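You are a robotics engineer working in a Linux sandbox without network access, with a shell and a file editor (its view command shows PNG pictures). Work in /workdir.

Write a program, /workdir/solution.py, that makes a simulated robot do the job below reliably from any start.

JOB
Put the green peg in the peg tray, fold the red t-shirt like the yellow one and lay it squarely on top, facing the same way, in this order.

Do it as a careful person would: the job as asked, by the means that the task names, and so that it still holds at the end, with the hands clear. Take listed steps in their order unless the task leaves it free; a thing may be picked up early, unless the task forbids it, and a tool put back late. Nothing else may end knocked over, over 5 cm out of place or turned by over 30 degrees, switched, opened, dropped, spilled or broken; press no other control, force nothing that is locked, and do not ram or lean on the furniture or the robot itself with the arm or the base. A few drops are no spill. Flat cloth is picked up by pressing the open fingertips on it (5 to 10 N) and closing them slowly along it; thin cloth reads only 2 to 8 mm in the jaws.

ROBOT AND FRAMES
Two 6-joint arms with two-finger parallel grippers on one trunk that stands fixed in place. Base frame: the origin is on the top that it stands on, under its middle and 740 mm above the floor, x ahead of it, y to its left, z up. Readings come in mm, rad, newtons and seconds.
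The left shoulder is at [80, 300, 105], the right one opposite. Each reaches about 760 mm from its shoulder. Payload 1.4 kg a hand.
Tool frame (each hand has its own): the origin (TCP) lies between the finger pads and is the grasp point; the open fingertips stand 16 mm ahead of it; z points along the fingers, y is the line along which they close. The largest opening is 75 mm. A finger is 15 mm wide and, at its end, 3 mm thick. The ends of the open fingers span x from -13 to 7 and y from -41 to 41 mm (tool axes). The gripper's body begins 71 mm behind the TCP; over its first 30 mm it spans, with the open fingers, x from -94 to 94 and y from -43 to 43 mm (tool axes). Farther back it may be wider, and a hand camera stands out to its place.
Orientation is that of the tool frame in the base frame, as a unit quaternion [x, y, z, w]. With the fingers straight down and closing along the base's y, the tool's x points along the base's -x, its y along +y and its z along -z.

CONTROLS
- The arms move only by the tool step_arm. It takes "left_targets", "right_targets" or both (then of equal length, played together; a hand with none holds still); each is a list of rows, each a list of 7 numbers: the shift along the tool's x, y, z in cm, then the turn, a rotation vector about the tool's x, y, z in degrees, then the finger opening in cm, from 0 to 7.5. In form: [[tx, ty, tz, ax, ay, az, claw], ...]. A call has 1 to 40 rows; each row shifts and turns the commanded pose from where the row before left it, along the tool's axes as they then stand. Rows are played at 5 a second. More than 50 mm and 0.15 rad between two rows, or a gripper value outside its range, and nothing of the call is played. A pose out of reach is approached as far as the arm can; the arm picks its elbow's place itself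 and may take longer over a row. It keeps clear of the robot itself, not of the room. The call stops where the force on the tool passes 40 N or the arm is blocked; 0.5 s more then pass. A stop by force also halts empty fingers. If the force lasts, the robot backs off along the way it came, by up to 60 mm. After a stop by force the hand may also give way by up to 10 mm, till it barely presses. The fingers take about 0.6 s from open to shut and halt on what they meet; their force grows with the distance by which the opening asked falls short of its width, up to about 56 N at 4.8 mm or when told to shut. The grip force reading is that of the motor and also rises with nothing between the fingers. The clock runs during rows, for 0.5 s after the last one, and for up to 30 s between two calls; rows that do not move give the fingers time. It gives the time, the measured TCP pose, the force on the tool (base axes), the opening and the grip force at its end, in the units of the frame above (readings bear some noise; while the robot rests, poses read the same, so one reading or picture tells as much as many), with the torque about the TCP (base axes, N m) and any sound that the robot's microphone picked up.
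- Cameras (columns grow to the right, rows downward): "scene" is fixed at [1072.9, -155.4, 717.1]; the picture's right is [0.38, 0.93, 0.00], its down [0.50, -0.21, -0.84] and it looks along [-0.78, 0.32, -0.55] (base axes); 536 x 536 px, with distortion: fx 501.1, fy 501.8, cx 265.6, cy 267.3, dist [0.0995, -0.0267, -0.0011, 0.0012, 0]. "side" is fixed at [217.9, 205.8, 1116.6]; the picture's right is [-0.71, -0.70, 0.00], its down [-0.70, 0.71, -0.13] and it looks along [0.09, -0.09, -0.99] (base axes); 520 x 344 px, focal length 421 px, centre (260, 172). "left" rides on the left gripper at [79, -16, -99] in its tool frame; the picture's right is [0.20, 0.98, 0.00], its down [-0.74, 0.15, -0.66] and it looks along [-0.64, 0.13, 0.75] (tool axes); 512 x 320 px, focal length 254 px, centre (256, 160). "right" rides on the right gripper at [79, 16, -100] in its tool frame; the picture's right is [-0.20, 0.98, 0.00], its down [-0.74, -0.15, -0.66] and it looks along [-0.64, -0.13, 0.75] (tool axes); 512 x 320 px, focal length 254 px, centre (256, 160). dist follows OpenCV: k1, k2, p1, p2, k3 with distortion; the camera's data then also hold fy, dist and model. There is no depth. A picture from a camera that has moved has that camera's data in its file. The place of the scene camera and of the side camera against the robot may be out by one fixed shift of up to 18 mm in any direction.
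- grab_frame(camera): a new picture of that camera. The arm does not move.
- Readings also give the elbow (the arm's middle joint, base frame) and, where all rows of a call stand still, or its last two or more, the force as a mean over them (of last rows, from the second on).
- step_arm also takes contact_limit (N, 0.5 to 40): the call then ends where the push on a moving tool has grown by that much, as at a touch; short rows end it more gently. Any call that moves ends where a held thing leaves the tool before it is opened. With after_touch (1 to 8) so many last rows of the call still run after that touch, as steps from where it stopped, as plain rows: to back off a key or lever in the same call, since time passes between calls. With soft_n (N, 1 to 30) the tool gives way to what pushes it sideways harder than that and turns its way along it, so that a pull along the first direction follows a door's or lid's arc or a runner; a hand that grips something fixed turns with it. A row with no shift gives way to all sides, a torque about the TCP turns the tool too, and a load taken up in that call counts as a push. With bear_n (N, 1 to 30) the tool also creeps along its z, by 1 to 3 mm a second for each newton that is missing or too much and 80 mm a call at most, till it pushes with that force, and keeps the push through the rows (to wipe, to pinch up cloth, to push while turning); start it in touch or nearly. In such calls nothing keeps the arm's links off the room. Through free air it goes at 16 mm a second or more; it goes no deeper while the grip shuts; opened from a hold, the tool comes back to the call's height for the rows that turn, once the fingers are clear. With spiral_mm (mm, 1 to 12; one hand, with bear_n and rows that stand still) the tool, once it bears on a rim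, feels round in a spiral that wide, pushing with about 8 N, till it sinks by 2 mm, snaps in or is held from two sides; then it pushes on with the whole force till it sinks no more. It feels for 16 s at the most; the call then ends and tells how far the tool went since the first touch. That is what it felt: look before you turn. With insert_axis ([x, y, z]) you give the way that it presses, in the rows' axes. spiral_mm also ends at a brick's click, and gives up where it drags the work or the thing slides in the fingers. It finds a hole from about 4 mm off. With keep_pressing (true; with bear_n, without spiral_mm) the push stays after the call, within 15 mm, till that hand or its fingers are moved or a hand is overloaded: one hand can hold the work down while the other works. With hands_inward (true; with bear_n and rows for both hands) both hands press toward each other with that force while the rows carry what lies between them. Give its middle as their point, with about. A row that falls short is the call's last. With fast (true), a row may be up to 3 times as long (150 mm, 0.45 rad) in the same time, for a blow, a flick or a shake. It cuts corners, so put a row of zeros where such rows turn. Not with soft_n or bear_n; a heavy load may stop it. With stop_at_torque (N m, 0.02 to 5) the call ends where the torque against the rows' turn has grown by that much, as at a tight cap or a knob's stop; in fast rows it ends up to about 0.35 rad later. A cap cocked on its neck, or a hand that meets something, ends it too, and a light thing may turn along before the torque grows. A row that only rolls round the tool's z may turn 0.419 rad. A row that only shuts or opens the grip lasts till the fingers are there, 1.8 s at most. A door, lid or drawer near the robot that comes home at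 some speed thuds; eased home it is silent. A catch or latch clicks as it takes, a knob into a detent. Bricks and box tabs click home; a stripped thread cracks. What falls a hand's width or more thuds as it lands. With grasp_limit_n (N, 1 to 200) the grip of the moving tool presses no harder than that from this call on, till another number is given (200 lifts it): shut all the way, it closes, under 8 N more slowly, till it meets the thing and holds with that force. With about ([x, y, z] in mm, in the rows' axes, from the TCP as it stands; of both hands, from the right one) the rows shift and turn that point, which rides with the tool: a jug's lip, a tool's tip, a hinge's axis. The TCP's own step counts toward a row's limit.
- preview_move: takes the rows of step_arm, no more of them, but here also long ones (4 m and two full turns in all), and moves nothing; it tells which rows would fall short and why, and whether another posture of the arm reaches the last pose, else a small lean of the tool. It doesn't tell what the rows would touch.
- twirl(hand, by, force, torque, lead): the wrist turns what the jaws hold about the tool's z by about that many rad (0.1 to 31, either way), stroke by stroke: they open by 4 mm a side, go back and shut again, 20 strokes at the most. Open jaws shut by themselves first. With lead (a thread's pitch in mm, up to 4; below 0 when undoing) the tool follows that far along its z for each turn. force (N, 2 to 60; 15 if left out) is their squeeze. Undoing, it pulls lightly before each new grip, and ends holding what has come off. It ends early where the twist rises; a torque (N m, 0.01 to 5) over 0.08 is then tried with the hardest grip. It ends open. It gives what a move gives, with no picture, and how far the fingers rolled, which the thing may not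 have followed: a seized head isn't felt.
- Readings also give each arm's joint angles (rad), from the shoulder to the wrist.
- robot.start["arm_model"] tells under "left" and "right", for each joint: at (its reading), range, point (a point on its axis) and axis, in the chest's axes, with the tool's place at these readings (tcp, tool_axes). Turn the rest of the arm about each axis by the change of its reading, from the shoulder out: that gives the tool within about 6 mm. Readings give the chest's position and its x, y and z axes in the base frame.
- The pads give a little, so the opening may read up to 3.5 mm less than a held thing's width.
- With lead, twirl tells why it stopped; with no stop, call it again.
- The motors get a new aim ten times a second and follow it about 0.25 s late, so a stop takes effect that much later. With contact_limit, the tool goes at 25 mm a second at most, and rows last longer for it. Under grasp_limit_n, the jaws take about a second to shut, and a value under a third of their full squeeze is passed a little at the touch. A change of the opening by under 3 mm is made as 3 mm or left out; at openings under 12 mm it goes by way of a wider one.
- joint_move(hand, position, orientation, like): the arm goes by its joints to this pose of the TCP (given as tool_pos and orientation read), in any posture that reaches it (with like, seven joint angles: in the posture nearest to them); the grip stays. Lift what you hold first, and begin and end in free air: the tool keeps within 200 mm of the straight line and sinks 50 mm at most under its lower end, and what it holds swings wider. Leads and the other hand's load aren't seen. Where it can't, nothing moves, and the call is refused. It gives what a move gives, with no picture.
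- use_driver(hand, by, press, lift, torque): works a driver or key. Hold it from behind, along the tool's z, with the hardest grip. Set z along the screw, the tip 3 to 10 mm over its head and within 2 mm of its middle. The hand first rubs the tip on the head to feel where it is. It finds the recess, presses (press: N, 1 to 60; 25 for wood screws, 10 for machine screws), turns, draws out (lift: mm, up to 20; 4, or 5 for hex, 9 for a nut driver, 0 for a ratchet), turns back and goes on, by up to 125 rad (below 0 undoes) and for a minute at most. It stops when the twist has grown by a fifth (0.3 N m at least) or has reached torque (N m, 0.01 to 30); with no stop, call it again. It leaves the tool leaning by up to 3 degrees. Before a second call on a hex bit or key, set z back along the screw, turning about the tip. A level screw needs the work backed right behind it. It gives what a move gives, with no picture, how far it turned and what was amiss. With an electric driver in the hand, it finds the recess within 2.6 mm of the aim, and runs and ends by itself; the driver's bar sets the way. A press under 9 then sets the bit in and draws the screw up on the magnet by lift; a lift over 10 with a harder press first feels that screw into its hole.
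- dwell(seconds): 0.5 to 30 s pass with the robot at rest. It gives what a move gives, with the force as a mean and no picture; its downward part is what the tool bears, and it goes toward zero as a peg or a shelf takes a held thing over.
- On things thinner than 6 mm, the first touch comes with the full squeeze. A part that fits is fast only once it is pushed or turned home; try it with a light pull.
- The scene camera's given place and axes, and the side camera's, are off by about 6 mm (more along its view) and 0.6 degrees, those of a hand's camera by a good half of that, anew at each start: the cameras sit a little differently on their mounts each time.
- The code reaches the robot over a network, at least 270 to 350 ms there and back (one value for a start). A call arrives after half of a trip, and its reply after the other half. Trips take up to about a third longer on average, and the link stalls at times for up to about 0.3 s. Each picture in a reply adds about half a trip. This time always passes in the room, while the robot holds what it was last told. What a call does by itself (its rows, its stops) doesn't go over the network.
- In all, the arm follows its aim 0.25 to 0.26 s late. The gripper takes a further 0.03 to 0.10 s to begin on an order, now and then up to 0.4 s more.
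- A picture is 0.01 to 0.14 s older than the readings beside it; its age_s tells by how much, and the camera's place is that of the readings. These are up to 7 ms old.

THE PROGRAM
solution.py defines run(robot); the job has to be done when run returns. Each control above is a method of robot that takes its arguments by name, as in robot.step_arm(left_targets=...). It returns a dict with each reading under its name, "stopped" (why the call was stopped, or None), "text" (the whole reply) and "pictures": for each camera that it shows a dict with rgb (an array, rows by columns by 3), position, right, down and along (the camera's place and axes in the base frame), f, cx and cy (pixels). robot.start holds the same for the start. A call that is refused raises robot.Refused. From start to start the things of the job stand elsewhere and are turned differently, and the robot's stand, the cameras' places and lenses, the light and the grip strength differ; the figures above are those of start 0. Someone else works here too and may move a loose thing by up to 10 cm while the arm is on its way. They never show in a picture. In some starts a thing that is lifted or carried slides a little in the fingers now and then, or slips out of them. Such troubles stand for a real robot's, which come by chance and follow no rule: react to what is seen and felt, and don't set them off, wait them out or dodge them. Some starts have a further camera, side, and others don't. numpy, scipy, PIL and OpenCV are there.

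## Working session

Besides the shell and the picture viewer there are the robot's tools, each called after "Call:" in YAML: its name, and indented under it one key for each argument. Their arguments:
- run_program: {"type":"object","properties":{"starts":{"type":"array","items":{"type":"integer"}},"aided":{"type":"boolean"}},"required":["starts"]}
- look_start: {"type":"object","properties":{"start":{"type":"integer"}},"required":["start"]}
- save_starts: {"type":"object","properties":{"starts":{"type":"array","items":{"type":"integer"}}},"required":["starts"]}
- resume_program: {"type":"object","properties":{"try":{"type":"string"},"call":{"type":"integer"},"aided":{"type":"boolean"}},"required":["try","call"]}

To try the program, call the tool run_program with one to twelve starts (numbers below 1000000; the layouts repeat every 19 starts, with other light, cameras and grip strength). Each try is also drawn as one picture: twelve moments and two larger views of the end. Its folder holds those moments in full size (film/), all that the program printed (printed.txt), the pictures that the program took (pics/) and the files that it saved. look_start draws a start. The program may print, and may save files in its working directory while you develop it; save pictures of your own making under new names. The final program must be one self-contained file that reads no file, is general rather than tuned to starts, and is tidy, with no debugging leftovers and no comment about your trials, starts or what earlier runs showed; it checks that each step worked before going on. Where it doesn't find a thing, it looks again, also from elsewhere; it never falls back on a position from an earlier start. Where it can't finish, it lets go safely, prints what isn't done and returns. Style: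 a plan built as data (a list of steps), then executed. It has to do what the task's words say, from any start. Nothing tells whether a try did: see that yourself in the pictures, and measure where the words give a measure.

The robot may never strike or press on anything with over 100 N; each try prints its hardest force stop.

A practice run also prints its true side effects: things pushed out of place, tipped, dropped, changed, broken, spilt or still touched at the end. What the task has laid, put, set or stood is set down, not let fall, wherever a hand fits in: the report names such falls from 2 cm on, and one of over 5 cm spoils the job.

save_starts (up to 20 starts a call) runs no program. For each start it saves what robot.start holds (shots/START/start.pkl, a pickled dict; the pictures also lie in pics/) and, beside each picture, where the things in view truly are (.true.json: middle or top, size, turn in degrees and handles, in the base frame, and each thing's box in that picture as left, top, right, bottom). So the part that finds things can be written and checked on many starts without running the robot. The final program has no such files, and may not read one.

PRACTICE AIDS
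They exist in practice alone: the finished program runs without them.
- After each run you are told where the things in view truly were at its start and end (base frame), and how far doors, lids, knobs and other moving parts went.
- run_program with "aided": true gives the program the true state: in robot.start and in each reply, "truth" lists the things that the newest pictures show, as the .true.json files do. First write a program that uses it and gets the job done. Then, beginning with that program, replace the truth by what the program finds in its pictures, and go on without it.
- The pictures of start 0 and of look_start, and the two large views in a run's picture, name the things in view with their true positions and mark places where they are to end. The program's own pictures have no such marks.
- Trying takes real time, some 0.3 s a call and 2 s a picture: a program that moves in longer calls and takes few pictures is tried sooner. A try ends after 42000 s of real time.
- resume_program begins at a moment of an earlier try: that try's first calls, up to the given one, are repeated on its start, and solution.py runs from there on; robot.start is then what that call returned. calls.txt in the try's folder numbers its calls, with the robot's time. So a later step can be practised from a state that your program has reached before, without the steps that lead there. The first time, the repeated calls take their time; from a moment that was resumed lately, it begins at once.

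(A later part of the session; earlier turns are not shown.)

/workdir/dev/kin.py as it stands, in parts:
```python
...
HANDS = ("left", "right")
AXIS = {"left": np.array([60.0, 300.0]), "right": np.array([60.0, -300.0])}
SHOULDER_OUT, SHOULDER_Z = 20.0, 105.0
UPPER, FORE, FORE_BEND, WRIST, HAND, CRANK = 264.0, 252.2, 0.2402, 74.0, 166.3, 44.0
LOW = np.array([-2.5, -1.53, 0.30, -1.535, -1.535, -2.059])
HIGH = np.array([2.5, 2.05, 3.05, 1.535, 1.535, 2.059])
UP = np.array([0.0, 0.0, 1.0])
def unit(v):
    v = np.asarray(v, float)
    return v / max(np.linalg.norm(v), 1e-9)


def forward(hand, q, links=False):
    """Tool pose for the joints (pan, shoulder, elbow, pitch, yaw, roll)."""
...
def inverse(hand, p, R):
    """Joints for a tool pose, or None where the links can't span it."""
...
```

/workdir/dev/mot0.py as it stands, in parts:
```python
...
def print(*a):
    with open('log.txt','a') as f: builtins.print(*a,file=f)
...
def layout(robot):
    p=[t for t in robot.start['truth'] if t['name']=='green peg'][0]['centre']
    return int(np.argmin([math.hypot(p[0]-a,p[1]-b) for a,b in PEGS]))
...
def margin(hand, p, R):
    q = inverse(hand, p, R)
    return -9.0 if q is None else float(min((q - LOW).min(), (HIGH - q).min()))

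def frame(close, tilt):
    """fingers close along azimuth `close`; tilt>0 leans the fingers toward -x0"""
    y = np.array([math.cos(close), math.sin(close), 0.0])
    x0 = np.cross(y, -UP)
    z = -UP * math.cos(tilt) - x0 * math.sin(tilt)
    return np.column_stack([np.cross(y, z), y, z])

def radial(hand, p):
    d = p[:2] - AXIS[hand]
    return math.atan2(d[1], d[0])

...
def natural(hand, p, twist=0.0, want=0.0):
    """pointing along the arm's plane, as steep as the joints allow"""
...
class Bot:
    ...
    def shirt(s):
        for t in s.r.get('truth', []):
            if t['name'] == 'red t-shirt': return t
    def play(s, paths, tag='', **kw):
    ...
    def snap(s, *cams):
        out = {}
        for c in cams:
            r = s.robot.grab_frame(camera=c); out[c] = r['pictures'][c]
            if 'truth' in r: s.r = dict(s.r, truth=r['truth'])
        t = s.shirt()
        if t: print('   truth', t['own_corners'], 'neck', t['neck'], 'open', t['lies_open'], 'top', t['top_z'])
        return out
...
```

View /workdir/dev/o.png

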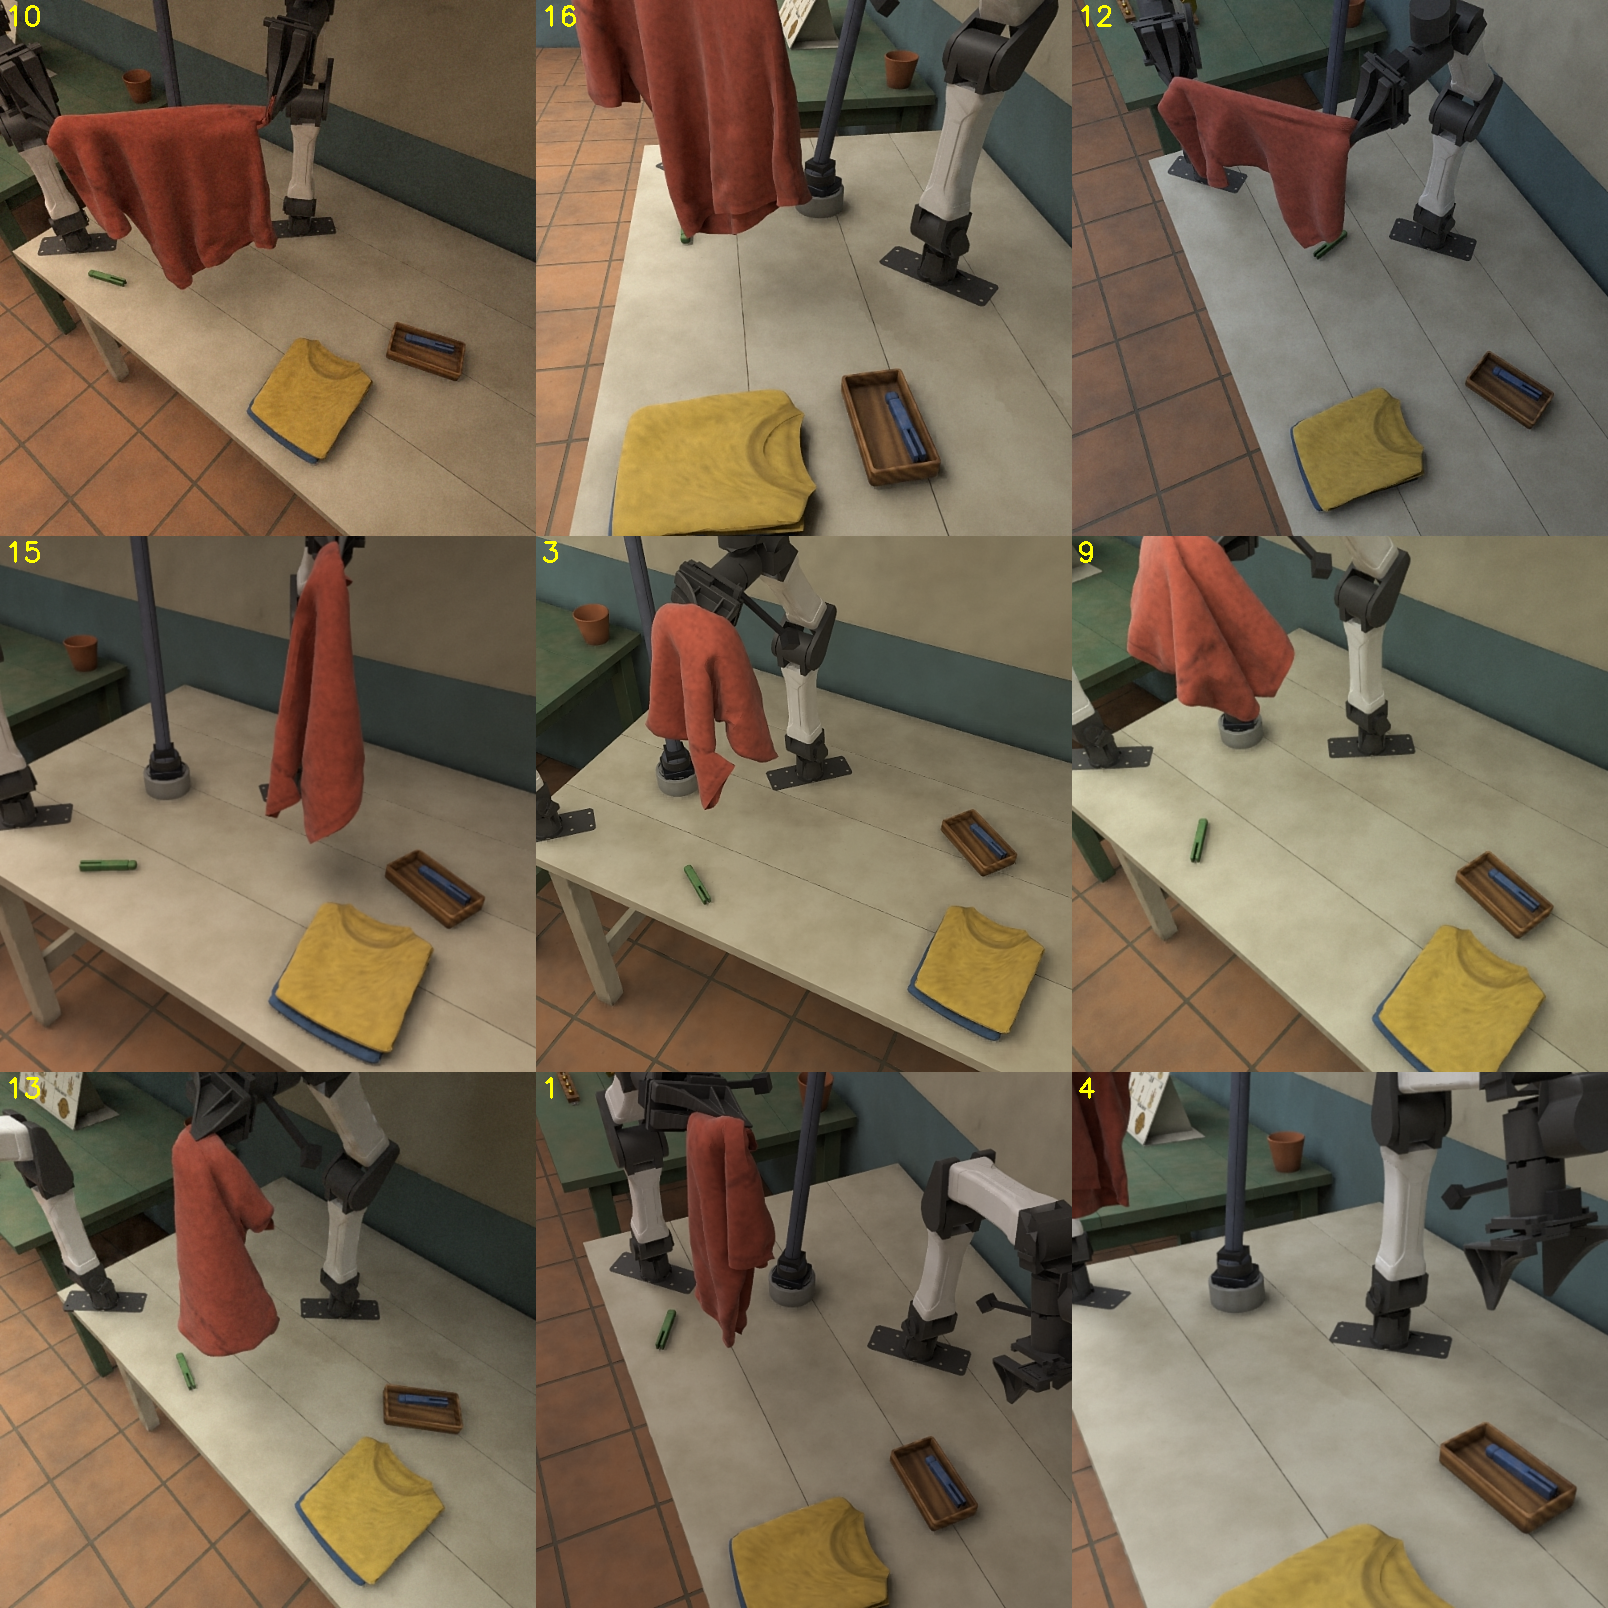

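```bash
cd /workdir
cat > dev/opt0.py <<'E'

# spheres of the hand in tool axes: x, y, z, radius
HAND_BALLS = np.array([[79, 0, -99, 28], [30, 0, -120, 18], [-44, 0, -105, 52], [-70, 0, -88, 42], [-20, 0, -45, 30], [-44, 0, -166, 45]], float)

def chain(hand, Q):
    """Batched forward kinematics: TCP, axes and spheres for joint rows Q."""
    Q = np.atleast_2d(Q); zero = np.zeros(len(Q)); col = lambda a: a[:, None]
    out = np.stack([np.cos(Q[:, 0]), np.sin(Q[:, 0]), zero], 1)
    side = np.stack([-out[:, 1], out[:, 0], zero], 1)
    ray = lambda a: col(np.sin(a)) * out + col(np.cos(a)) * UP
    shoulder = np.append(AXIS[hand], SHOULDER_Z) + SHOULDER_OUT * out
    elbow = shoulder + UPPER * ray(Q[:, 1])
    wrist = elbow + FORE * ray(Q[:, 1] + Q[:, 2] - FORE_BEND)
    pitch = Q[:, 1] + Q[:, 2] + Q[:, 3]
    link, x0 = ray(pitch), ray(pitch + math.pi / 2)
    knuckle = wrist + WRIST * link
    c, s = col(np.cos(Q[:, 4])), col(np.sin(Q[:, 4]))
    z, y0 = c * link + s * side, c * side - s * link
    c, s = col(np.cos(Q[:, 5])), col(np.sin(Q[:, 5]))
    x, y = c * x0 + s * y0, c * y0 - s * x0
    p = knuckle + HAND * z + CRANK * x
    R = np.stack([x, y, z], 2)
    balls = np.concatenate([p[:, None] + np.einsum("nij,kj->nki", R, HAND_BALLS[:, :3]),
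                            np.stack([knuckle - 55 * x0, wrist, wrist - 35 * x0, (2 * wrist + elbow) / 3, (wrist + 2 * elbow) / 3, elbow, (elbow + shoulder) / 2], 1)], 1)
    return p, R, balls

RADII = np.concatenate([HAND_BALLS[:, 3], [40, 48, 40, 42, 45, 55, 45]])

def posture(goals, start, others=None, keep=0.25, iters=25):
    """goals: hand -> (p, [(axis index, direction, weight)...]); start: hand -> joints"""
    hands = list(goals); q0 = np.concatenate([start[h] for h in hands]); n = len(q0)
    fixed = [chain(h, q)[2] for h, q in (others or {}).items()]
    def res(Q):
        out = [keep * (Q - q0)]; B = list(fixed)
        for i, h in enumerate(hands):
            q = Q[:, 6 * i:6 * i + 6]; p, R, balls = chain(h, q); B.append(balls)
            out.append(p - goals[h][0])
            out += [w * (R[:, :, k] - d) for k, d, w in goals[h][1]]
            out.append(60 * np.maximum(0, np.maximum(LOW + 0.1 - q, q - HIGH + 0.1)))
            out.append(0.3 * np.maximum(0, RADII - balls[:, :, 2] - 5))
            out.append(0.3 * np.maximum(0, RADII + 50 - np.linalg.norm(balls[:, :, :2], axis=2)))
        if len(B) == 2:
            d = np.linalg.norm(B[0][:, :, None] - B[1][:, None], axis=3) - RADII[:, None] - RADII
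            out.append(0.15 * np.maximum(0, 35 - d).reshape(len(Q), -1))
        return np.concatenate(out, 1)
    q = q0.copy(); E = np.vstack([np.zeros(n), 1e-5 * np.eye(n)]); A = np.array([1, .5, .25, .1, .03])[:, None]
    for it in range(iters):
        r = res(q + E); J = (r[1:] - r[0]) / 1e-5
        step = -np.linalg.solve(J @ J.T + 0.3 * np.eye(n), J @ r[0])
        step *= min(1, 0.5 / np.abs(step).max())
        T = q + A * step
        for i, h in enumerate(hands):   # put the TCP back on its goal
            for _ in range(2):
                e = goals[h][0] - chain(h, T[:, 6 * i:6 * i + 6])[0]
                Jp = J[6 * i:6 * i + 3, :]
                Jp = (chain(h, q[6 * i:6 * i + 6] + 1e-5 * np.eye(6)[:3])[0] - chain(h, q[6 * i:6 * i + 6])[0]) / 1e-5
                T[:, 6 * i:6 * i + 3] += np.clip(e @ np.linalg.solve(Jp.T @ Jp + 50 * np.eye(3), Jp.T), -0.2, 0.2)
        c = (res(T) ** 2).sum(1); k = c.argmin(); c0 = r[0] @ r[0]
        if c[k] < c0: q = T[k]
        if c[k] > c0 - 1e-3: break
    return {h: q[6 * i:6 * i + 6] for i, h in enumerate(hands)}, float((res(q[None])[0, n:] ** 2).sum())

def seed(hand, p, want):
    """joint seeds near the wanted axes"""
    out = []
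    for roll in (-1.6, -0.6, 0.6, 1.6):
        R = natural(hand, p, roll); q = inverse(hand, p, R)
        if q is not None: out.append(q)
    return out

def best_posture(goals, others=None):
    import itertools
    hands = list(goals); per = []
    for h in hands:
        c = [posture({h: goals[h]}, {h: q}, others, keep=0.02) for q in seed(h, *goals[h])]
        per.append(min(c, key=lambda a: a[1])[0][h])
    return posture(goals, dict(zip(hands, per)), others, keep=0.02)

def rows_between(q0, q1, step=47.0, turn=0.142):
    for n in range(1, 300):
        P = {h: chain(h, q0[h] + np.linspace(0, 1, n + 1)[:, None] * (q1[h] - q0[h])) for h in q1}
        if all(np.linalg.norm(np.diff(p, axis=0), axis=1).max() <= step and
               ((np.einsum("nij,nij->n", R[1:], R[:-1]) - 1) / 2).min() >= math.cos(turn) for p, R, _ in P.values()):
            return {h: list(zip(P[h][0][1:], P[h][1][1:])) for h in q1}

def timed(qs, step=47.0, turn=0.142):
    """rows along a list of joint key postures, evenly paced"""
    hands = list(qs[-1]); t = np.linspace(0, len(qs) - 1, 12 * (len(qs) - 1) + 1)
    dense = {h: np.stack([np.interp(t, np.arange(len(qs)), [q[h][j] for q in qs]) for j in range(6)], 1) for h in hands}
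    cost = np.zeros(len(t) - 1)
    for h in hands:
        p, R, _ = chain(h, dense[h])
        ang = np.arccos(np.clip((np.einsum("nij,nij->n", R[1:], R[:-1]) - 1) / 2, -1, 1))
        cost = np.maximum(cost, np.maximum(np.linalg.norm(np.diff(p, axis=0), axis=1) / step, ang / turn))
    s = np.concatenate([[0], np.cumsum(cost + 1e-6)]); at = np.linspace(0, s[-1], math.ceil(s[-1]) + 1)[1:]
    out = {}
    for h in hands:
        p, R, _ = chain(h, np.stack([np.interp(at, s, dense[h][:, j]) for j in range(6)], 1)); out[h] = list(zip(p, R))
    return out

def track(q, keys, others=None):
    """keys: list of goals; returns joint key postures beginning with q"""
    qs = [{h: q[h] for h in keys[0]}]
    for g in keys:
        nq, c = posture(g, qs[-1], others); qs.append(nq)
        e = max(np.linalg.norm(chain(h, nq[h])[0][0] - g[h][0]) for h in g)
        if e > 3: print('   track: short by', round(e), {h: g[h][0] for h in g})
    return qs

U = unit([1, 1, 0]); V = unit([-1, 1, 0])
T = lambda u, v, z: u * U + v * V + z * UP
E
cat > dev/e3.py <<'E'
def survey(b, robot, L):
    rng = np.random.default_rng(L); out = []
    q = {h: inverse(h, np.array([330., s * 230, 130]), frame(math.pi / 2, 0.3)) for h, s in (('left', 1), ('right', -1))}
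    go(b, [b.q(), q], None, 'up')
    while time.time() - b.t0 < 780:
        c = np.array([rng.uniform(200, 450), rng.uniform(-60, 150), rng.choice([20, 20, 100, 250])]); a = rng.uniform(0.6, 2.8)
        d = np.array([math.cos(a), math.sin(a), 0]); paths = {}; ok = True
        for h, s in (('left', 1), ('right', -1)):
            for _ in range(300):
                R = frame(radial(h, c) + math.pi / 2, rng.uniform(-0.2, 1.3 if c[2] > 50 else 0.7)) @ Rot.from_rotvec([rng.normal() * 0.25, 0, 0]).as_matrix() @ Rot.from_rotvec([0, 0, rng.uniform(-2, 2)]).as_matrix()
                P = [c + s * d * w for w in np.arange(200, 19, -6)]
                if all(margin(h, p, R) > 0.05 for p in P[::5]): break
            else: ok = False
            paths[h] = [(p, R) for p in P]
        if not ok: continue
        args = {}
        for h in HANDS:
            q0 = inverse(h, *b.cmd[h]); q1 = inverse(h, *paths[h][0])
            paths[h] = [forward(h, q0 + (q1 - q0) * k / 8) for k in range(1, 8)] + paths[h]
            p, R = b.cmd[h]; rows = []
            for p1, R1 in paths[h]:
                rows.append([*(R.T @ (p1 - p) / 10), *np.degrees(Rot.from_matrix(R.T @ R1).as_rotvec()), 7.5]); p, R = p1, R1
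            args[h + '_targets'] = np.array(rows).tolist()
        try: txt = robot.preview_move(**args)['text']
        except robot.Refused as e: txt = 'refused ' + str(e)
        out.append((paths, txt))
        if len(out) < 5: print(txt)
    pickle.dump(out, open('survey.pkl', 'wb'))

Bot.q = lambda s: {h: inverse(h, *s.cmd[h]) for h in HANDS}
def rowsof(b, qs, claw=None, step=47.0):
    return {h: [(p, R, b.claw[h] if claw is None else claw) for p, R in v] for h, v in timed(qs, step).items()}
def go(b, qs, claw, tag, step=47.0, **kw):
    return b.play(rowsof(b, qs, claw, step), tag, **kw)
def cat(*parts):
    return {h: sum((p[h] for p in parts), []) for h in parts[0]}
def hold(q, claw, n):
    out = {}
    for h in q:
        p, R = forward(h, q[h]); out[h] = [(p + UP * 0.15 * ((n - k - 1) % 2), R, claw) for k in range(n)]
    return out
def az(a): return np.array([math.cos(a), math.sin(a), 0])
def either(pts, closes, others=None, wz=2.0):
    import itertools
    best = None
    for sg in itertools.product((1, -1), repeat=len(pts)):
        g = {h: (pts[h], [(1, s * closes[h], 10.0), (2, -UP, wz)]) for h, s in zip(pts, sg)}
        q, c = best_posture(g, others)
        c += 0.1 * sum(q[h][5] ** 2 for h in q)
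        if best is None or c < best[0]: best = (c, q, g)
    return best
def shifted(q, d):
    g = {}
    for h in q:
        p, R = forward(h, q[h]); g[h] = (p + d, [(1, R[:, 1], 4.0), (2, R[:, 2], 4.0)])
    return g
def park(b):
    q = {'left': inverse('left', np.array([190., 560, 260]), natural('left', np.array([190., 560, 260]))), 'right': inverse('right', np.array([330., -420, 260]), natural('right', np.array([330., -420, 260])))}
    return q

def run(robot):
    b = Bot(robot); L = layout(robot)
    if L in (2, 6, 18): return survey(b, robot, L)
    t = b.shirt(); oc = np.array(t['own_corners']); c = np.array(t['centre']) * [1, 1, 0]
    A = unit((oc[3] - oc[2]) * [1, 1, 0]); B = np.cross(UP, A); aa = math.atan2(A[1], A[0])
    H = lambda a, bb, z: c + a * A + bb * B + z * UP
    #          P closing, opening, mode
    var = {0: (1.2, 70, 'in'), 10: (1.2, 70, 'out'), 16: (0.1, 50, 'in'), 12: (0.1, 50, 'out'), 3: (1.2, 50, 'in_shake'), 9: (0.1, 50, 'in_shake'), 13: (1.2, 70, 'in_low'), 1: (0.1, 50, 'in_low'), 14: (1.2, 50, 'in')}[L]
    cl, op, mode = var
    cost, qg, g = either({'right': H(-138, 35, 12), 'left': H(103, 17, 12)}, {'right': az(aa + cl), 'left': az(aa + 1.57)})
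    print('grasp cost', cost, qg)
    qo = track(qg, [shifted(qg, 45 * UP), shifted(qg, 90 * UP)])
    Rg = {h: forward(h, qg[h])[1] for h in HANDS}; pg = {h: forward(h, qg[h])[0] for h in HANDS}
    a0 = math.atan2(*(pg['left'] - pg['right'])[1::-1]); sg = {'left': 1, 'right': -1}
    def key(mid, a, w, wz=1.0):
        Rz = Rot.from_rotvec([0, 0, a - a0]).as_matrix()
        return {h: (mid + sg[h] * w / 2 * az(a), [(0, Rz @ Rg[h][:, 0], 1.0), (1, Rz @ Rg[h][:, 1], 1.0), (2, -UP, wz)]) for h in HANDS}
    m0 = (pg['left'] + pg['right']) / 2; W = 300; a1 = math.pi / 4
    if mode == 'out':
        m1 = T(270, -90, 390); ends = [T(270, -200, 280), T(270, -300, 150), T(270, -360, 40), T(270, -370, 25)]
    elif mode == 'in_low':
        m1 = T(270, -460, 330); ends = [T(270, -460, 200), T(270, -400, 90), T(270, -300, 50), T(270, -200, 50), T(270, -100, 40), T(270, -40, 25)]
    else:
        m1 = T(270, -440, 380); ends = [T(270, -330, 290), T(270, -220, 180), T(270, -110, 60), T(270, -40, 25)]
    keys = [key(m0 + 70 * UP, a0, 250)] + [key((m0 + (m1 - m0) * f ** 2) * [1, 1, 0] + UP * (80 + 300 * min(1, 1.25 * f)), a0 + (a1 - a0) * f, 260 + (W - 260) * f) for f in (0.25, 0.5, 0.75)] + [key(m1, a1, W)]
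    q1 = track(qg, keys)
    q2 = track(q1[-1], [key(e, a1, W - 3 * k, 2) for k, e in enumerate(ends)])
    qs = track(q1[-1], [key(m1 + 60 * UP - 0 * V, a1, W)])
    q3 = track(q2[-1], [shifted(q2[-1], 60 * UP), shifted(q2[-1], 130 * UP)])
    go(b, [b.q(), qo[-1]], op, 'over')
    b.play(cat(rowsof(b, qo[::-1], op, 35), hold(qg, op, 1), hold(qg, 0, 5)), 'down shut')
    go(b, q1, 0, 'lift')
    b.snap('scene')
    if 'shake' in mode:
        up, dn = ({h: [(*forward(h, q[h]), 0)] for h in HANDS} for q in (qs[-1], qs[0]))
        b.play(cat(up, dn, up, dn, up, dn), 'shake', fast=True)
    b.play(cat(rowsof(b, q2, 0), hold(q2[-1], 60, 3), rowsof(b, q3, 60)), 'lay')
    go(b, [b.q(), park(b)], 75, 'park')
    b.snap('scene', 'side')
E
cat dev/kin.py dev/mot0.py dev/opt0.py dev/e3.py > solution.py
cat > dev/fake.py <<'E'
"""dry run of solution.py against a kinematic stand-in (no physics)"""
import sys,pickle,json,glob,os,numpy as np,importlib.util,time
from scipy.spatial.transform import Rotation as Rot
spec=importlib.util.spec_from_file_location('sol','/workdir/solution.py'); S=importlib.util.module_from_spec(spec); spec.loader.exec_module(S)
class Fake:
    class Refused(Exception): pass
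    def __init__(s,n):
        s.start=pickle.load(open(f'/workdir/shots/{n}/start.pkl','rb'))
        T={}
        for f in glob.glob(f'/workdir/shots/{n}/pics/*.true.json'):
            for t in json.load(open(f))['things']: T[t['name'],'centre' in t]=t
        s.start['truth']=list(T.values()); s.r=dict(s.start); s.r['text']=''
    def step_arm(s,**k):
        r=dict(s.r)
        for h in S.HANDS:
            if h+'_targets' in k:
                p=np.array(r[h+'_tool_pos']);R=Rot.from_quat(r[h+'_orientation']).as_matrix(); rows=k[h+'_targets']; assert len(rows)<=40
                for row in rows:
                    m=3 if k.get('fast') else 1
                    assert np.linalg.norm(row[:3])<=5*m and np.radians(np.linalg.norm(row[3:6]))<=0.15*m,row
                    p=p+R@np.array(row[:3])*10; R=R@Rot.from_rotvec(np.radians(row[3:6])).as_matrix()
                    if S.margin(h,p,R)<0: print('LIMIT',h,p,S.inverse(h,p,R))
                r[h+'_tool_pos']=p.tolist(); r[h+'_orientation']=Rot.from_matrix(R).as_quat().tolist(); r[h+'_opening']=max(3,row[6]*10)
        r['clock']+=0.85+0.2*len(rows); s.r=r; return r
    def grab_frame(s,camera): return s.start
    def preview_move(s,**k): time.sleep(1); return {'text':''}
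    def dwell(s,seconds): return s.r
if __name__=='__main__':
    os.makedirs('/tmp/fk',exist_ok=True); os.chdir('/tmp/fk')
    for n in map(int,sys.argv[1:]):
        if os.path.exists('log.txt'): os.remove('log.txt')
        t=time.time(); f=Fake(n); S.run(f); print('start',n,'cpu',round(time.time()-t,1),'clock',round(f.r['clock'],1))
        print(''.join(l[:170] for l in open('log.txt') if not l.startswith(('     ','   truth'))))
E
python3 dev/fake.py 0 10 16 12 3 9 13 1 14 | grep -v "^\[" 
```

```text
LIMIT left [512.3  69.2 346.3] [-0.6  0.6  0.3  1.4  0.   1.6]
LIMIT left [544.2  43.5 292. ] [-0.6  0.8  0.3  1.4  0.   1.8]
start 0 cpu 0.6 clock 19.5
grasp cost 0.18726281640223644 {'right': array([ 0.9,  0.5,  1.6,  1. ,  0. , -0.4]), 'left': array([-0.5,  0. ,  2.2,  0.8, -0.1,  1. ])}
   track: short by 109 {'left': array([608.1, -14.1, 380. ]), 'right': array([ 396. , -226.3,  380. ])}
   track: short by 163 {'left': array([608.1, -14.1, 440. ]), 'right': array([ 396. , -226.3,  440. ])}

start 10 cpu 0.6 clock 19.1
grasp cost 0.20852835862694674 {'right': array([ 0.9,  0.6,  1.5,  1. ,  0. , -0.3]), 'left': array([-0.3,  0.2,  2.1,  0.9, -0.1,  1.2])}

start 16 cpu 0.6 clock 19.9
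grasp cost 0.20118949005927728 {'right': array([0.7, 0.5, 1.7, 1. , 0. , 0.8]), 'left': array([-0.5,  0.3,  1.9,  0.9,  0. ,  1.2])}

start 12 cpu 0.6 clock 19.2
grasp cost 0.18467594027412798 {'right': array([0.8, 0.6, 1.5, 1.1, 0. , 0.7]), 'left': array([-0.4,  0.2,  2.1,  0.9, -0. ,  1.2])}

LIMIT left [544.1  42.4 291.8] [-0.6  0.8  0.3  1.4  0.   1.8]
start 3 cpu 0.6 clock 21.7
grasp cost 0.2003056928489349 {'right': array([ 1. ,  0.6,  1.4,  1. ,  0. , -0.3]), 'left': array([-0.3, -0.1,  2.4,  0.8, -0.1,  1.2])}
   track: short by 109 {'left': array([608.1, -14.1, 380. ]), 'right': array([ 396. , -226.3,  380. ])}
   track: short by 163 {'left': array([608.1, -14.1, 440. ]), 'right': array([ 396. , -226.3,  440. ])}

start 9 cpu 0.6 clock 19.7
grasp cost 0.2526890634022092 {'right': array([0.9, 0.9, 1. , 1.2, 0. , 0.8]), 'left': array([ 0.2,  0.2,  2.1,  0.9, -0. , -1.4])}

start 13 cpu 0.7 clock 18.6
grasp cost 0.23386947985694698 {'right': array([ 1. ,  0.9,  1.1,  1.2,  0. , -0.3]), 'left': array([ 0.2,  0. ,  2.3,  0.8, -0.1, -1.5])}

start 1 cpu 0.6 clock 17.1
grasp cost 0.317874563045198 {'right': array([0.9, 0.5, 1.7, 1. , 0. , 1.3]), 'left': array([-0.1,  0.3,  1.9,  0.9, -0. , -1.2])}

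start 14 cpu 0.6 clock 17.2
grasp cost 0.14386957835788744 {'right': array([ 0.9,  0.8,  1.2,  1.1, -0. ,  0.2]), 'left': array([-0. ,  0.5,  1.7,  1. , -0. , -1.1])}
```

```bash
cd /workdir; python3 - <<'E'
s=open('dev/opt0.py').read()
a=s.index('def posture('); b=s.index('def seed(')
new='''def arm_for(hand, p, W):
    """Joints that put the TCP at p for rows W of (pitch, yaw, roll), and the span asked of the two long links."""
    sp, cp, sy, cy, sr, cr = (f(W[:, k]) for k in range(3) for f in (np.sin, np.cos))
    along = WRIST + HAND * cy - CRANK * sr * sy
    side = HAND * sy + CRANK * sr * cy
    d = p[:2] - AXIS[hand]; far = max(math.hypot(*d), 1.0)
    turn = np.arcsin(np.clip(side / far, -0.99, 0.99))
    r = far * np.cos(turn) - SHOULDER_OUT - along * sp - CRANK * cr * cp
    h = p[2] - SHOULDER_Z - along * cp + CRANK * cr * sp
    span = np.hypot(r, h)
    c = np.clip((span ** 2 - UPPER ** 2 - FORE ** 2) / (2 * UPPER * FORE), -0.999, 0.98)
    bend = np.arccos(c)
    lift = np.arctan2(r, h) - np.arctan2(FORE * np.sin(bend), UPPER + FORE * c)
    return np.stack([math.atan2(d[1], d[0]) - turn, lift, bend + FORE_BEND, W[:, 0] - lift - bend - FORE_BEND, W[:, 1], W[:, 2]], 1), span

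def posture(goals, start, others=None, keep=0.25, iters=30):
    """goals: hand -> (p, [(axis index, direction, weight)...]); start: hand -> joints"""
    hands = list(goals); w0 = np.concatenate([[start[h][1:4].sum(), *start[h][4:]] for h in hands]); n = len(w0)
    fixed = [chain(h, q)[2] for h, q in (others or {}).items()]
    def res(W):
        out = [keep * (W - w0)]; B = list(fixed)
        for i, h in enumerate(hands):
            q, span = arm_for(h, goals[h][0], W[:, 3 * i:3 * i + 3]); p, R, balls = chain(h, q); B.append(balls)
            out.append(0.6 * np.maximum(0, span - 503)[:, None])
            out += [w * (R[:, :, k] - d) for k, d, w in goals[h][1]]
            out.append(60 * np.maximum(0, np.maximum(LOW + 0.1 - q, q - HIGH + 0.1)))
            out.append(0.3 * np.maximum(0, RADII - balls[:, :, 2] - 5))
            out.append(0.3 * np.maximum(0, RADII + 50 - np.linalg.norm(balls[:, :, :2], axis=2)))
        if len(B) == 2:
            d = np.linalg.norm(B[0][:, :, None] - B[1][:, None], axis=3) - RADII[:, None] - RADII
            out.append(0.15 * np.maximum(0, 35 - d).reshape(len(W), -1))
        return np.concatenate(out, 1)
    w = w0.copy(); E = np.vstack([np.zeros(n), 1e-5 * np.eye(n)]); A = np.array([1, .5, .25, .1, .03])[:, None]
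    for it in range(iters):
        r = res(w + E); J = (r[1:] - r[0]) / 1e-5
        step = -np.linalg.solve(J @ J.T + 0.3 * np.eye(n), J @ r[0])
        T = w + A * step * min(1, 0.5 / (np.abs(step).max() + 1e-9))
        c = (res(T) ** 2).sum(1); k = c.argmin(); c0 = r[0] @ r[0]
        if c[k] < c0: w = T[k]
        if c[k] > c0 - 1e-4: break
    return {h: arm_for(h, goals[h][0], w[None, 3 * i:3 * i + 3])[0][0] for i, h in enumerate(hands)}, float((res(w[None])[0, n:] ** 2).sum())

'''
s=s[:a]+new+s[b:]
a=s.index('def seed('); b=s.index('def best_posture(')
s=s[:a]+'''def seed(hand, p, want):
    pitch = 2.9 - max(0, p[2] - 100) / 250
    return list(arm_for(hand, p, np.array([[pitch, 0, r] for r in (-1.4, 0, 1.4)]))[0])

'''+s[b:]
open('dev/opt0.py','w').write(s)
E
cat dev/kin.py dev/mot0.py dev/opt0.py dev/e3.py > solution.py; python3 dev/fake.py 0 10 16 12 3 9 13 1 14 | grep -v "^\[" ; python3 dev/fake.py 0
```

```text
start 0 cpu 0.3 clock 20.2
grasp cost 0.16944623992474372 {'right': array([ 0.9,  0.5,  1.7,  0.9,  0. , -0.4]), 'left': array([-0.5,  0.1,  2.2,  0.8, -0.1,  1. ])}

start 10 cpu 0.2 clock 19.9
grasp cost 0.20862068360200522 {'right': array([ 0.9,  0.6,  1.5,  1. ,  0. , -0.3]), 'left': array([-0.3,  0.2,  2.1,  0.9, -0.1,  1.2])}

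start 16 cpu 0.2 clock 23.6
grasp cost 0.20119346954973102 {'right': array([0.7, 0.5, 1.7, 1. , 0. , 0.8]), 'left': array([-0.5,  0.3,  1.9,  0.9, -0. ,  1.2])}

start 12 cpu 0.2 clock 19.6
grasp cost 0.18467739978623737 {'right': array([0.8, 0.6, 1.5, 1.1, 0. , 0.7]), 'left': array([-0.4,  0.2,  2.1,  0.9, -0. ,  1.2])}

start 3 cpu 0.2 clock 22.1
grasp cost 0.1996568315340496 {'right': array([ 1. ,  0.6,  1.4,  1. ,  0. , -0.3]), 'left': array([-0.3, -0.1,  2.4,  0.8, -0.1,  1.2])}

start 9 cpu 0.2 clock 20.5
grasp cost 0.25271463329357885 {'right': array([ 0.9,  0.9,  1. ,  1.2, -0. ,  0.8]), 'left': array([ 0.2,  0.2,  2.1,  0.9,  0. , -1.4])}

start 13 cpu 0.3 clock 20.6
grasp cost 0.2344365445551775 {'right': array([ 1. ,  0.8,  1.2,  1.1,  0. , -0.3]), 'left': array([-0.1,  0. ,  2.3,  0.8, -0.1,  1.3])}

start 1 cpu 0.3 clock 18.8
grasp cost 0.3178796311672168 {'right': array([ 0.9,  0.5,  1.7,  1. , -0. ,  1.3]), 'left': array([-0.1,  0.3,  1.9,  0.9,  0. , -1.2])}

start 14 cpu 0.2 clock 19.1
grasp cost 0.1437813653249215 {'right': array([ 0.9,  0.8,  1.2,  1.1, -0. ,  0.2]), 'left': array([-0. ,  0.5,  1.7,  1. , -0. , -1.1])}

start 0 cpu 0.2 clock 20.2
grasp cost 0.16944623992474372 {'right': array([ 0.9,  0.5,  1.7,  0.9,  0. , -0.4]), 'left': array([-0.5,  0.1,  2.2,  0.8, -0.1,  1. ])}
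[3.1s real 0] over rows 11 stopped=None ['']
[5.7s real 0] down shut rows 9 stopped=None ['']
[9.8s real 0] lift rows 16 stopped=None ['']
[14.6s real 0] lay rows 20 stopped=None ['']
[20.2s real 0] park rows 24 stopped=None ['']
```

Call:
run_program:
  starts: [0,10,16,12,3,9,13,1,14]
  aided: true

```text
start 0: the program ran to its end; ended at 24 s after 8 calls; force stops 0; side effects: none; picture: runs/005_start0/film.png
truly, at the start (base frame, mm): green peg middle [252.0, -82.0, 8.0], turned 65.0 degrees; peg tray top [421.0, 533.0, 5.0], turned 42.0 degrees; red t-shirt middle [318.0, 105.0, 26.0], its own corners (two of the hem, then the upper outer ends) [[306.0, 119.0, 1.0], [310.0, 52.0, 1.0], [313.0, 10.0, 5.0], [293.0, 200.0, 1.0]], the middle of its top edge [266.0, 2.0, 1.0], 24% lying open; folded yellow t-shirt middle [606.0, 292.0, 31.0], turned 46.0 degrees; folded blue t-shirt middle [605.0, 289.0, 10.0], turned 43.0 degrees; peg tray middle [421.0, 533.0, 15.0], turned 42.0 degrees; blue peg middle [410.0, 552.0, 13.0], turned 45.0 degrees
truly, at the end (base frame, mm): green peg middle [263.0, -97.0, 8.0], turned 45.0 degrees; peg tray top [421.0, 533.0, 5.0], turned 42.0 degrees; red t-shirt middle [444.0, 79.0, 9.0], its own corners (two of the hem, then the upper outer ends) [[544.0, 106.0, 2.0], [515.0, -85.0, -66.0], [510.0, -40.0, -74.0], [326.0, 252.0, 1.0]], the middle of its top edge [419.0, 118.0, 2.0], 33% lying open; blue peg middle [410.0, 552.0, 13.0], turned 45.0 degrees; peg tray middle [421.0, 533.0, 15.0], turned 42.0 degrees

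start 10: the program ran to its end; ended at 25 s after 8 calls; force stops 0; side effects: none; picture: runs/005_start10/film.png
truly, at the start (base frame, mm): green peg middle [196.0, -209.0, 8.0], turned 64.0 degrees; peg tray top [485.0, 513.0, 5.0], turned 62.0 degrees; red t-shirt middle [347.0, 131.0, 26.0], its own corners (two of the hem, then the upper outer ends) [[336.0, 147.0, 1.0], [332.0, 80.0, 1.0], [330.0, 38.0, 5.0], [334.0, 229.0, 1.0]], the middle of its top edge [283.0, 36.0, 1.0], 24% lying open; folded yellow t-shirt middle [562.0, 252.0, 31.0], turned 49.0 degrees; folded blue t-shirt middle [558.0, 249.0, 10.0], turned 47.0 degrees; peg tray middle [485.0, 513.0, 15.0], turned 62.0 degrees; blue peg middle [468.0, 528.0, 13.0], turned 65.0 degrees
truly, at the end (base frame, mm): green peg middle [196.0, -209.0, 8.0], turned 64.0 degrees; peg tray top [485.0, 513.0, 5.0], turned 62.0 degrees; red t-shirt middle [418.0, 106.0, 21.0], its own corners (two of the hem, then the upper outer ends) [[418.0, 174.0, 19.0], [366.0, 159.0, 1.0], [284.0, 132.0, 1.0], [546.0, 43.0, 2.0]], the middle of its top edge [414.0, 139.0, 46.0], 26% lying open; blue peg middle [468.0, 528.0, 13.0], turned 65.0 degrees; peg tray middle [485.0, 513.0, 15.0], turned 62.0 degrees

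start 16: the program ran to its end; ended at 28 s after 8 calls; force stops 0; side effects: none; picture: runs/005_start16/film.png
truly, at the start (base frame, mm): green peg middle [233.0, -151.0, 8.0], turned -134.0 degrees; peg tray top [401.0, 396.0, 5.0], turned 48.0 degrees; red t-shirt middle [354.0, 79.0, 26.0], its own corners (two of the hem, then the upper outer ends) [[345.0, 96.0, 1.0], [333.0, 30.0, 1.0], [326.0, -12.0, 5.0], [353.0, 178.0, 1.0]], the middle of its top edge [279.0, -8.0, 1.0], 24% lying open; peg tray middle [401.0, 396.0, 15.0], turned 48.0 degrees; blue peg middle [388.0, 415.0, 13.0], turned 51.0 degrees; folded yellow t-shirt middle [578.0, 270.0, 31.0], turned 44.0 degrees; folded blue t-shirt middle [578.0, 267.0, 10.0], turned 42.0 degrees
truly, at the end (base frame, mm): green peg middle [233.0, -151.0, 8.0], turned -134.0 degrees; peg tray top [401.0, 396.0, 5.0], turned 48.0 degrees; red t-shirt middle [452.0, 83.0, 7.0], its own corners (two of the hem, then the upper outer ends) [[561.0, 89.0, 2.0], [529.0, -65.0, -70.0], [543.0, -29.0, -80.0], [315.0, 246.0, 1.0]], the middle of its top edge [480.0, 162.0, 2.0], 32% lying open; blue peg middle [388.0, 415.0, 13.0], turned 51.0 degrees; peg tray middle [401.0, 396.0, 15.0], turned 48.0 degrees

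start 12: the program ran to its end; ended at 24 s after 8 calls; force stops 0; side effects: none; picture: runs/005_start12/film.png
truly, at the start (base frame, mm): green peg middle [165.0, 81.0, 8.0], turned -24.0 degrees; peg tray top [386.0, 547.0, 5.0], turned 71.0 degrees; red t-shirt middle [341.0, 133.0, 26.0], its own corners (two of the hem, then the upper outer ends) [[329.0, 149.0, 1.0], [327.0, 82.0, 1.0], [326.0, 40.0, 5.0], [324.0, 231.0, 1.0]], the middle of its top edge [279.0, 36.0, 1.0], 24% lying open; folded yellow t-shirt middle [608.0, 310.0, 31.0], turned 43.0 degrees; folded blue t-shirt middle [608.0, 308.0, 10.0], turned 41.0 degrees; peg tray middle [386.0, 547.0, 15.0], turned 71.0 degrees; blue peg middle [367.0, 559.0, 13.0], turned 74.0 degrees
truly, at the end (base frame, mm): green peg middle [165.0, 81.0, 8.0], turned -24.0 degrees; peg tray top [386.0, 547.0, 5.0], turned 71.0 degrees; red t-shirt middle [403.0, 0.0, -7.0], its own corners (two of the hem, then the upper outer ends) [[475.0, 150.0, 2.0], [314.0, 105.0, 2.0], [218.0, -125.0, 7.0], [557.0, 2.0, -127.0]], the middle of its top edge [393.0, -162.0, -62.0], 59% lying open; blue peg middle [367.0, 559.0, 13.0], turned 74.0 degrees; peg tray middle [386.0, 547.0, 15.0], turned 71.0 degrees

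start 3: the program ran to its end; ended at 26 s after 9 calls; force stops 0; side effects: none; picture: runs/005_start3/film.png
truly, at the start (base frame, mm): green peg middle [315.0, -24.0, 8.0], turned 12.0 degrees; peg tray top [390.0, 568.0, 5.0], turned 9.0 degrees; red t-shirt middle [294.0, 173.0, 26.0], its own corners (two of the hem, then the upper outer ends) [[281.0, 187.0, 1.0], [284.0, 121.0, 1.0], [287.0, 78.0, 5.0], [270.0, 269.0, 1.0]], the middle of its top edge [241.0, 71.0, 1.0], 24% lying open; peg tray middle [390.0, 568.0, 15.0], turned 9.0 degrees; folded yellow t-shirt middle [660.0, 421.0, 31.0], turned 41.0 degrees; folded blue t-shirt middle [661.0, 420.0, 10.0], turned 39.0 degrees; blue peg middle [391.0, 590.0, 13.0], turned 12.0 degrees
truly, at the end (base frame, mm): peg tray top [390.0, 568.0, 5.0], turned 9.0 degrees; red t-shirt middle [330.0, 43.0, 0.0], its own corners (two of the hem, then the upper outer ends) [[581.0, 110.0, 2.0], [402.0, -81.0, -129.0], [278.0, -82.0, 1.0], [323.0, 247.0, 6.0]], the middle of its top edge [165.0, 70.0, 2.0], 64% lying open; blue peg middle [391.0, 590.0, 13.0], turned 12.0 degrees; peg tray middle [390.0, 568.0, 15.0], turned 9.0 degrees

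start 9: the program ran to its end; ended at 24 s after 9 calls; force stops 0; side effects: none; picture: runs/005_start9/film.png
truly, at the start (base frame, mm): green peg middle [317.0, -69.0, 8.0], turned -4.0 degrees; peg tray top [485.0, 485.0, 5.0], turned 32.0 degrees; red t-shirt middle [353.0, 203.0, 26.0], its own corners (two of the hem, then the upper outer ends) [[342.0, 218.0, 1.0], [336.0, 152.0, 1.0], [334.0, 110.0, 5.0], [341.0, 301.0, 1.0]], the middle of its top edge [287.0, 109.0, 1.0], 24% lying open; peg tray middle [485.0, 485.0, 15.0], turned 32.0 degrees; blue peg middle [477.0, 506.0, 13.0], turned 35.0 degrees; folded yellow t-shirt middle [676.0, 366.0, 31.0], turned 45.0 degrees; folded blue t-shirt middle [675.0, 363.0, 10.0], turned 43.0 degrees
truly, at the end (base frame, mm): green peg middle [317.0, -69.0, 8.0], turned -4.0 degrees; peg tray top [485.0, 485.0, 5.0], turned 32.0 degrees; red t-shirt middle [477.0, 92.0, 5.0], its own corners (two of the hem, then the upper outer ends) [[554.0, 120.0, 6.0], [582.0, -46.0, -81.0], [559.0, -9.0, -95.0], [340.0, 248.0, 1.0]], the middle of its top edge [503.0, 170.0, 2.0], 31% lying open; blue peg middle [477.0, 506.0, 13.0], turned 35.0 degrees; peg tray middle [485.0, 485.0, 15.0], turned 32.0 degrees

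start 13: the program ran to its end; ended at 28 s after 8 calls; force stops 0; side effects: none; picture: runs/005_start13/film.png
truly, at the start (base frame, mm): green peg middle [273.0, -64.0, 8.0], turned 25.0 degrees; peg tray top [355.0, 448.0, 5.0], turned 84.0 degrees; red t-shirt middle [330.0, 196.0, 26.0], its own corners (two of the hem, then the upper outer ends) [[318.0, 211.0, 1.0], [320.0, 144.0, 1.0], [323.0, 102.0, 5.0], [306.0, 292.0, 1.0]], the middle of its top edge [276.0, 95.0, 1.0], 24% lying open; folded yellow t-shirt middle [559.0, 319.0, 31.0], turned 43.0 degrees; peg tray middle [355.0, 448.0, 15.0], turned 84.0 degrees; folded blue t-shirt middle [559.0, 318.0, 10.0], turned 41.0 degrees; blue peg middle [334.0, 455.0, 13.0], turned 87.0 degrees
truly, at the end (base frame, mm): green peg middle [211.0, 3.0, 8.0], turned 30.0 degrees; peg tray top [355.0, 448.0, 5.0], turned 84.0 degrees; red t-shirt middle [445.0, 93.0, -5.0], its own corners (two of the hem, then the upper outer ends) [[559.0, 117.0, 2.0], [542.0, -11.0, -109.0], [485.0, -10.0, -133.0], [323.0, 253.0, 2.0]], the middle of its top edge [486.0, 142.0, 3.0], 30% lying open; blue peg middle [334.0, 455.0, 13.0], turned 87.0 degrees; peg tray middle [355.0, 448.0, 15.0], turned 84.0 degrees

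start 1: the program ran to its end; ended at 23 s after 8 calls; force stops 0; side effects: none; picture: runs/005_start1/film.png
truly, at the start (base frame, mm): green peg middle [206.0, -194.0, 8.0], turned 13.0 degrees; peg tray top [354.0, 400.0, 5.0], turned 45.0 degrees; red t-shirt middle [334.0, 126.0, 26.0], its own corners (two of the hem, then the upper outer ends) [[331.0, 145.0, 1.0], [298.0, 87.0, 1.0], [278.0, 50.0, 5.0], [365.0, 220.0, 1.0]], the middle of its top edge [235.0, 68.0, 1.0], 24% lying open; peg tray middle [354.0, 400.0, 15.0], turned 45.0 degrees; blue peg middle [342.0, 420.0, 13.0], turned 48.0 degrees; folded yellow t-shirt middle [573.0, 264.0, 31.0], turned 41.0 degrees; folded blue t-shirt middle [575.0, 263.0, 10.0], turned 38.0 degrees
truly, at the end (base frame, mm): green peg middle [206.0, -194.0, 8.0], turned 14.0 degrees; peg tray top [354.0, 400.0, 5.0], turned 45.0 degrees; red t-shirt middle [350.0, 37.0, 1.0], its own corners (two of the hem, then the upper outer ends) [[592.0, 128.0, 6.0], [484.0, -95.0, -98.0], [207.0, -172.0, 4.0], [318.0, 238.0, 6.0]], the middle of its top edge [157.0, 78.0, 5.0], 83% lying open; blue peg middle [342.0, 420.0, 13.0], turned 48.0 degrees; peg tray middle [354.0, 400.0, 15.0], turned 45.0 degrees

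start 14: the program ran to its end; ended at 27 s after 8 calls; force stops 0; side effects: none; picture: runs/005_start14/film.png
truly, at the start (base frame, mm): green peg middle [156.0, -32.0, 8.0], turned -65.0 degrees; peg tray top [375.0, 478.0, 5.0], turned 38.0 degrees; red t-shirt middle [390.0, 152.0, 26.0], its own corners (two of the hem, then the upper outer ends) [[387.0, 170.0, 1.0], [355.0, 111.0, 1.0], [336.0, 74.0, 5.0], [419.0, 246.0, 1.0]], the middle of its top edge [293.0, 91.0, 1.0], 24% lying open; peg tray middle [375.0, 478.0, 15.0], turned 38.0 degrees; blue peg middle [365.0, 498.0, 13.0], turned 41.0 degrees; folded yellow t-shirt middle [643.0, 351.0, 31.0], turned 48.0 degrees; folded blue t-shirt middle [640.0, 348.0, 10.0], turned 45.0 degrees
truly, at the end (base frame, mm): green peg middle [156.0, -32.0, 8.0], turned -65.0 degrees; peg tray top [375.0, 478.0, 5.0], turned 38.0 degrees; red t-shirt middle [343.0, 51.0, 4.0], its own corners (two of the hem, then the upper outer ends) [[586.0, 137.0, 6.0], [485.0, -100.0, -73.0], [211.0, -55.0, 1.0], [317.0, 243.0, 2.0]], the middle of its top edge [157.0, 72.0, 2.0], 77% lying open; blue peg middle [365.0, 498.0, 13.0], turned 41.0 degrees; peg tray middle [375.0, 478.0, 15.0], turned 38.0 degrees
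```

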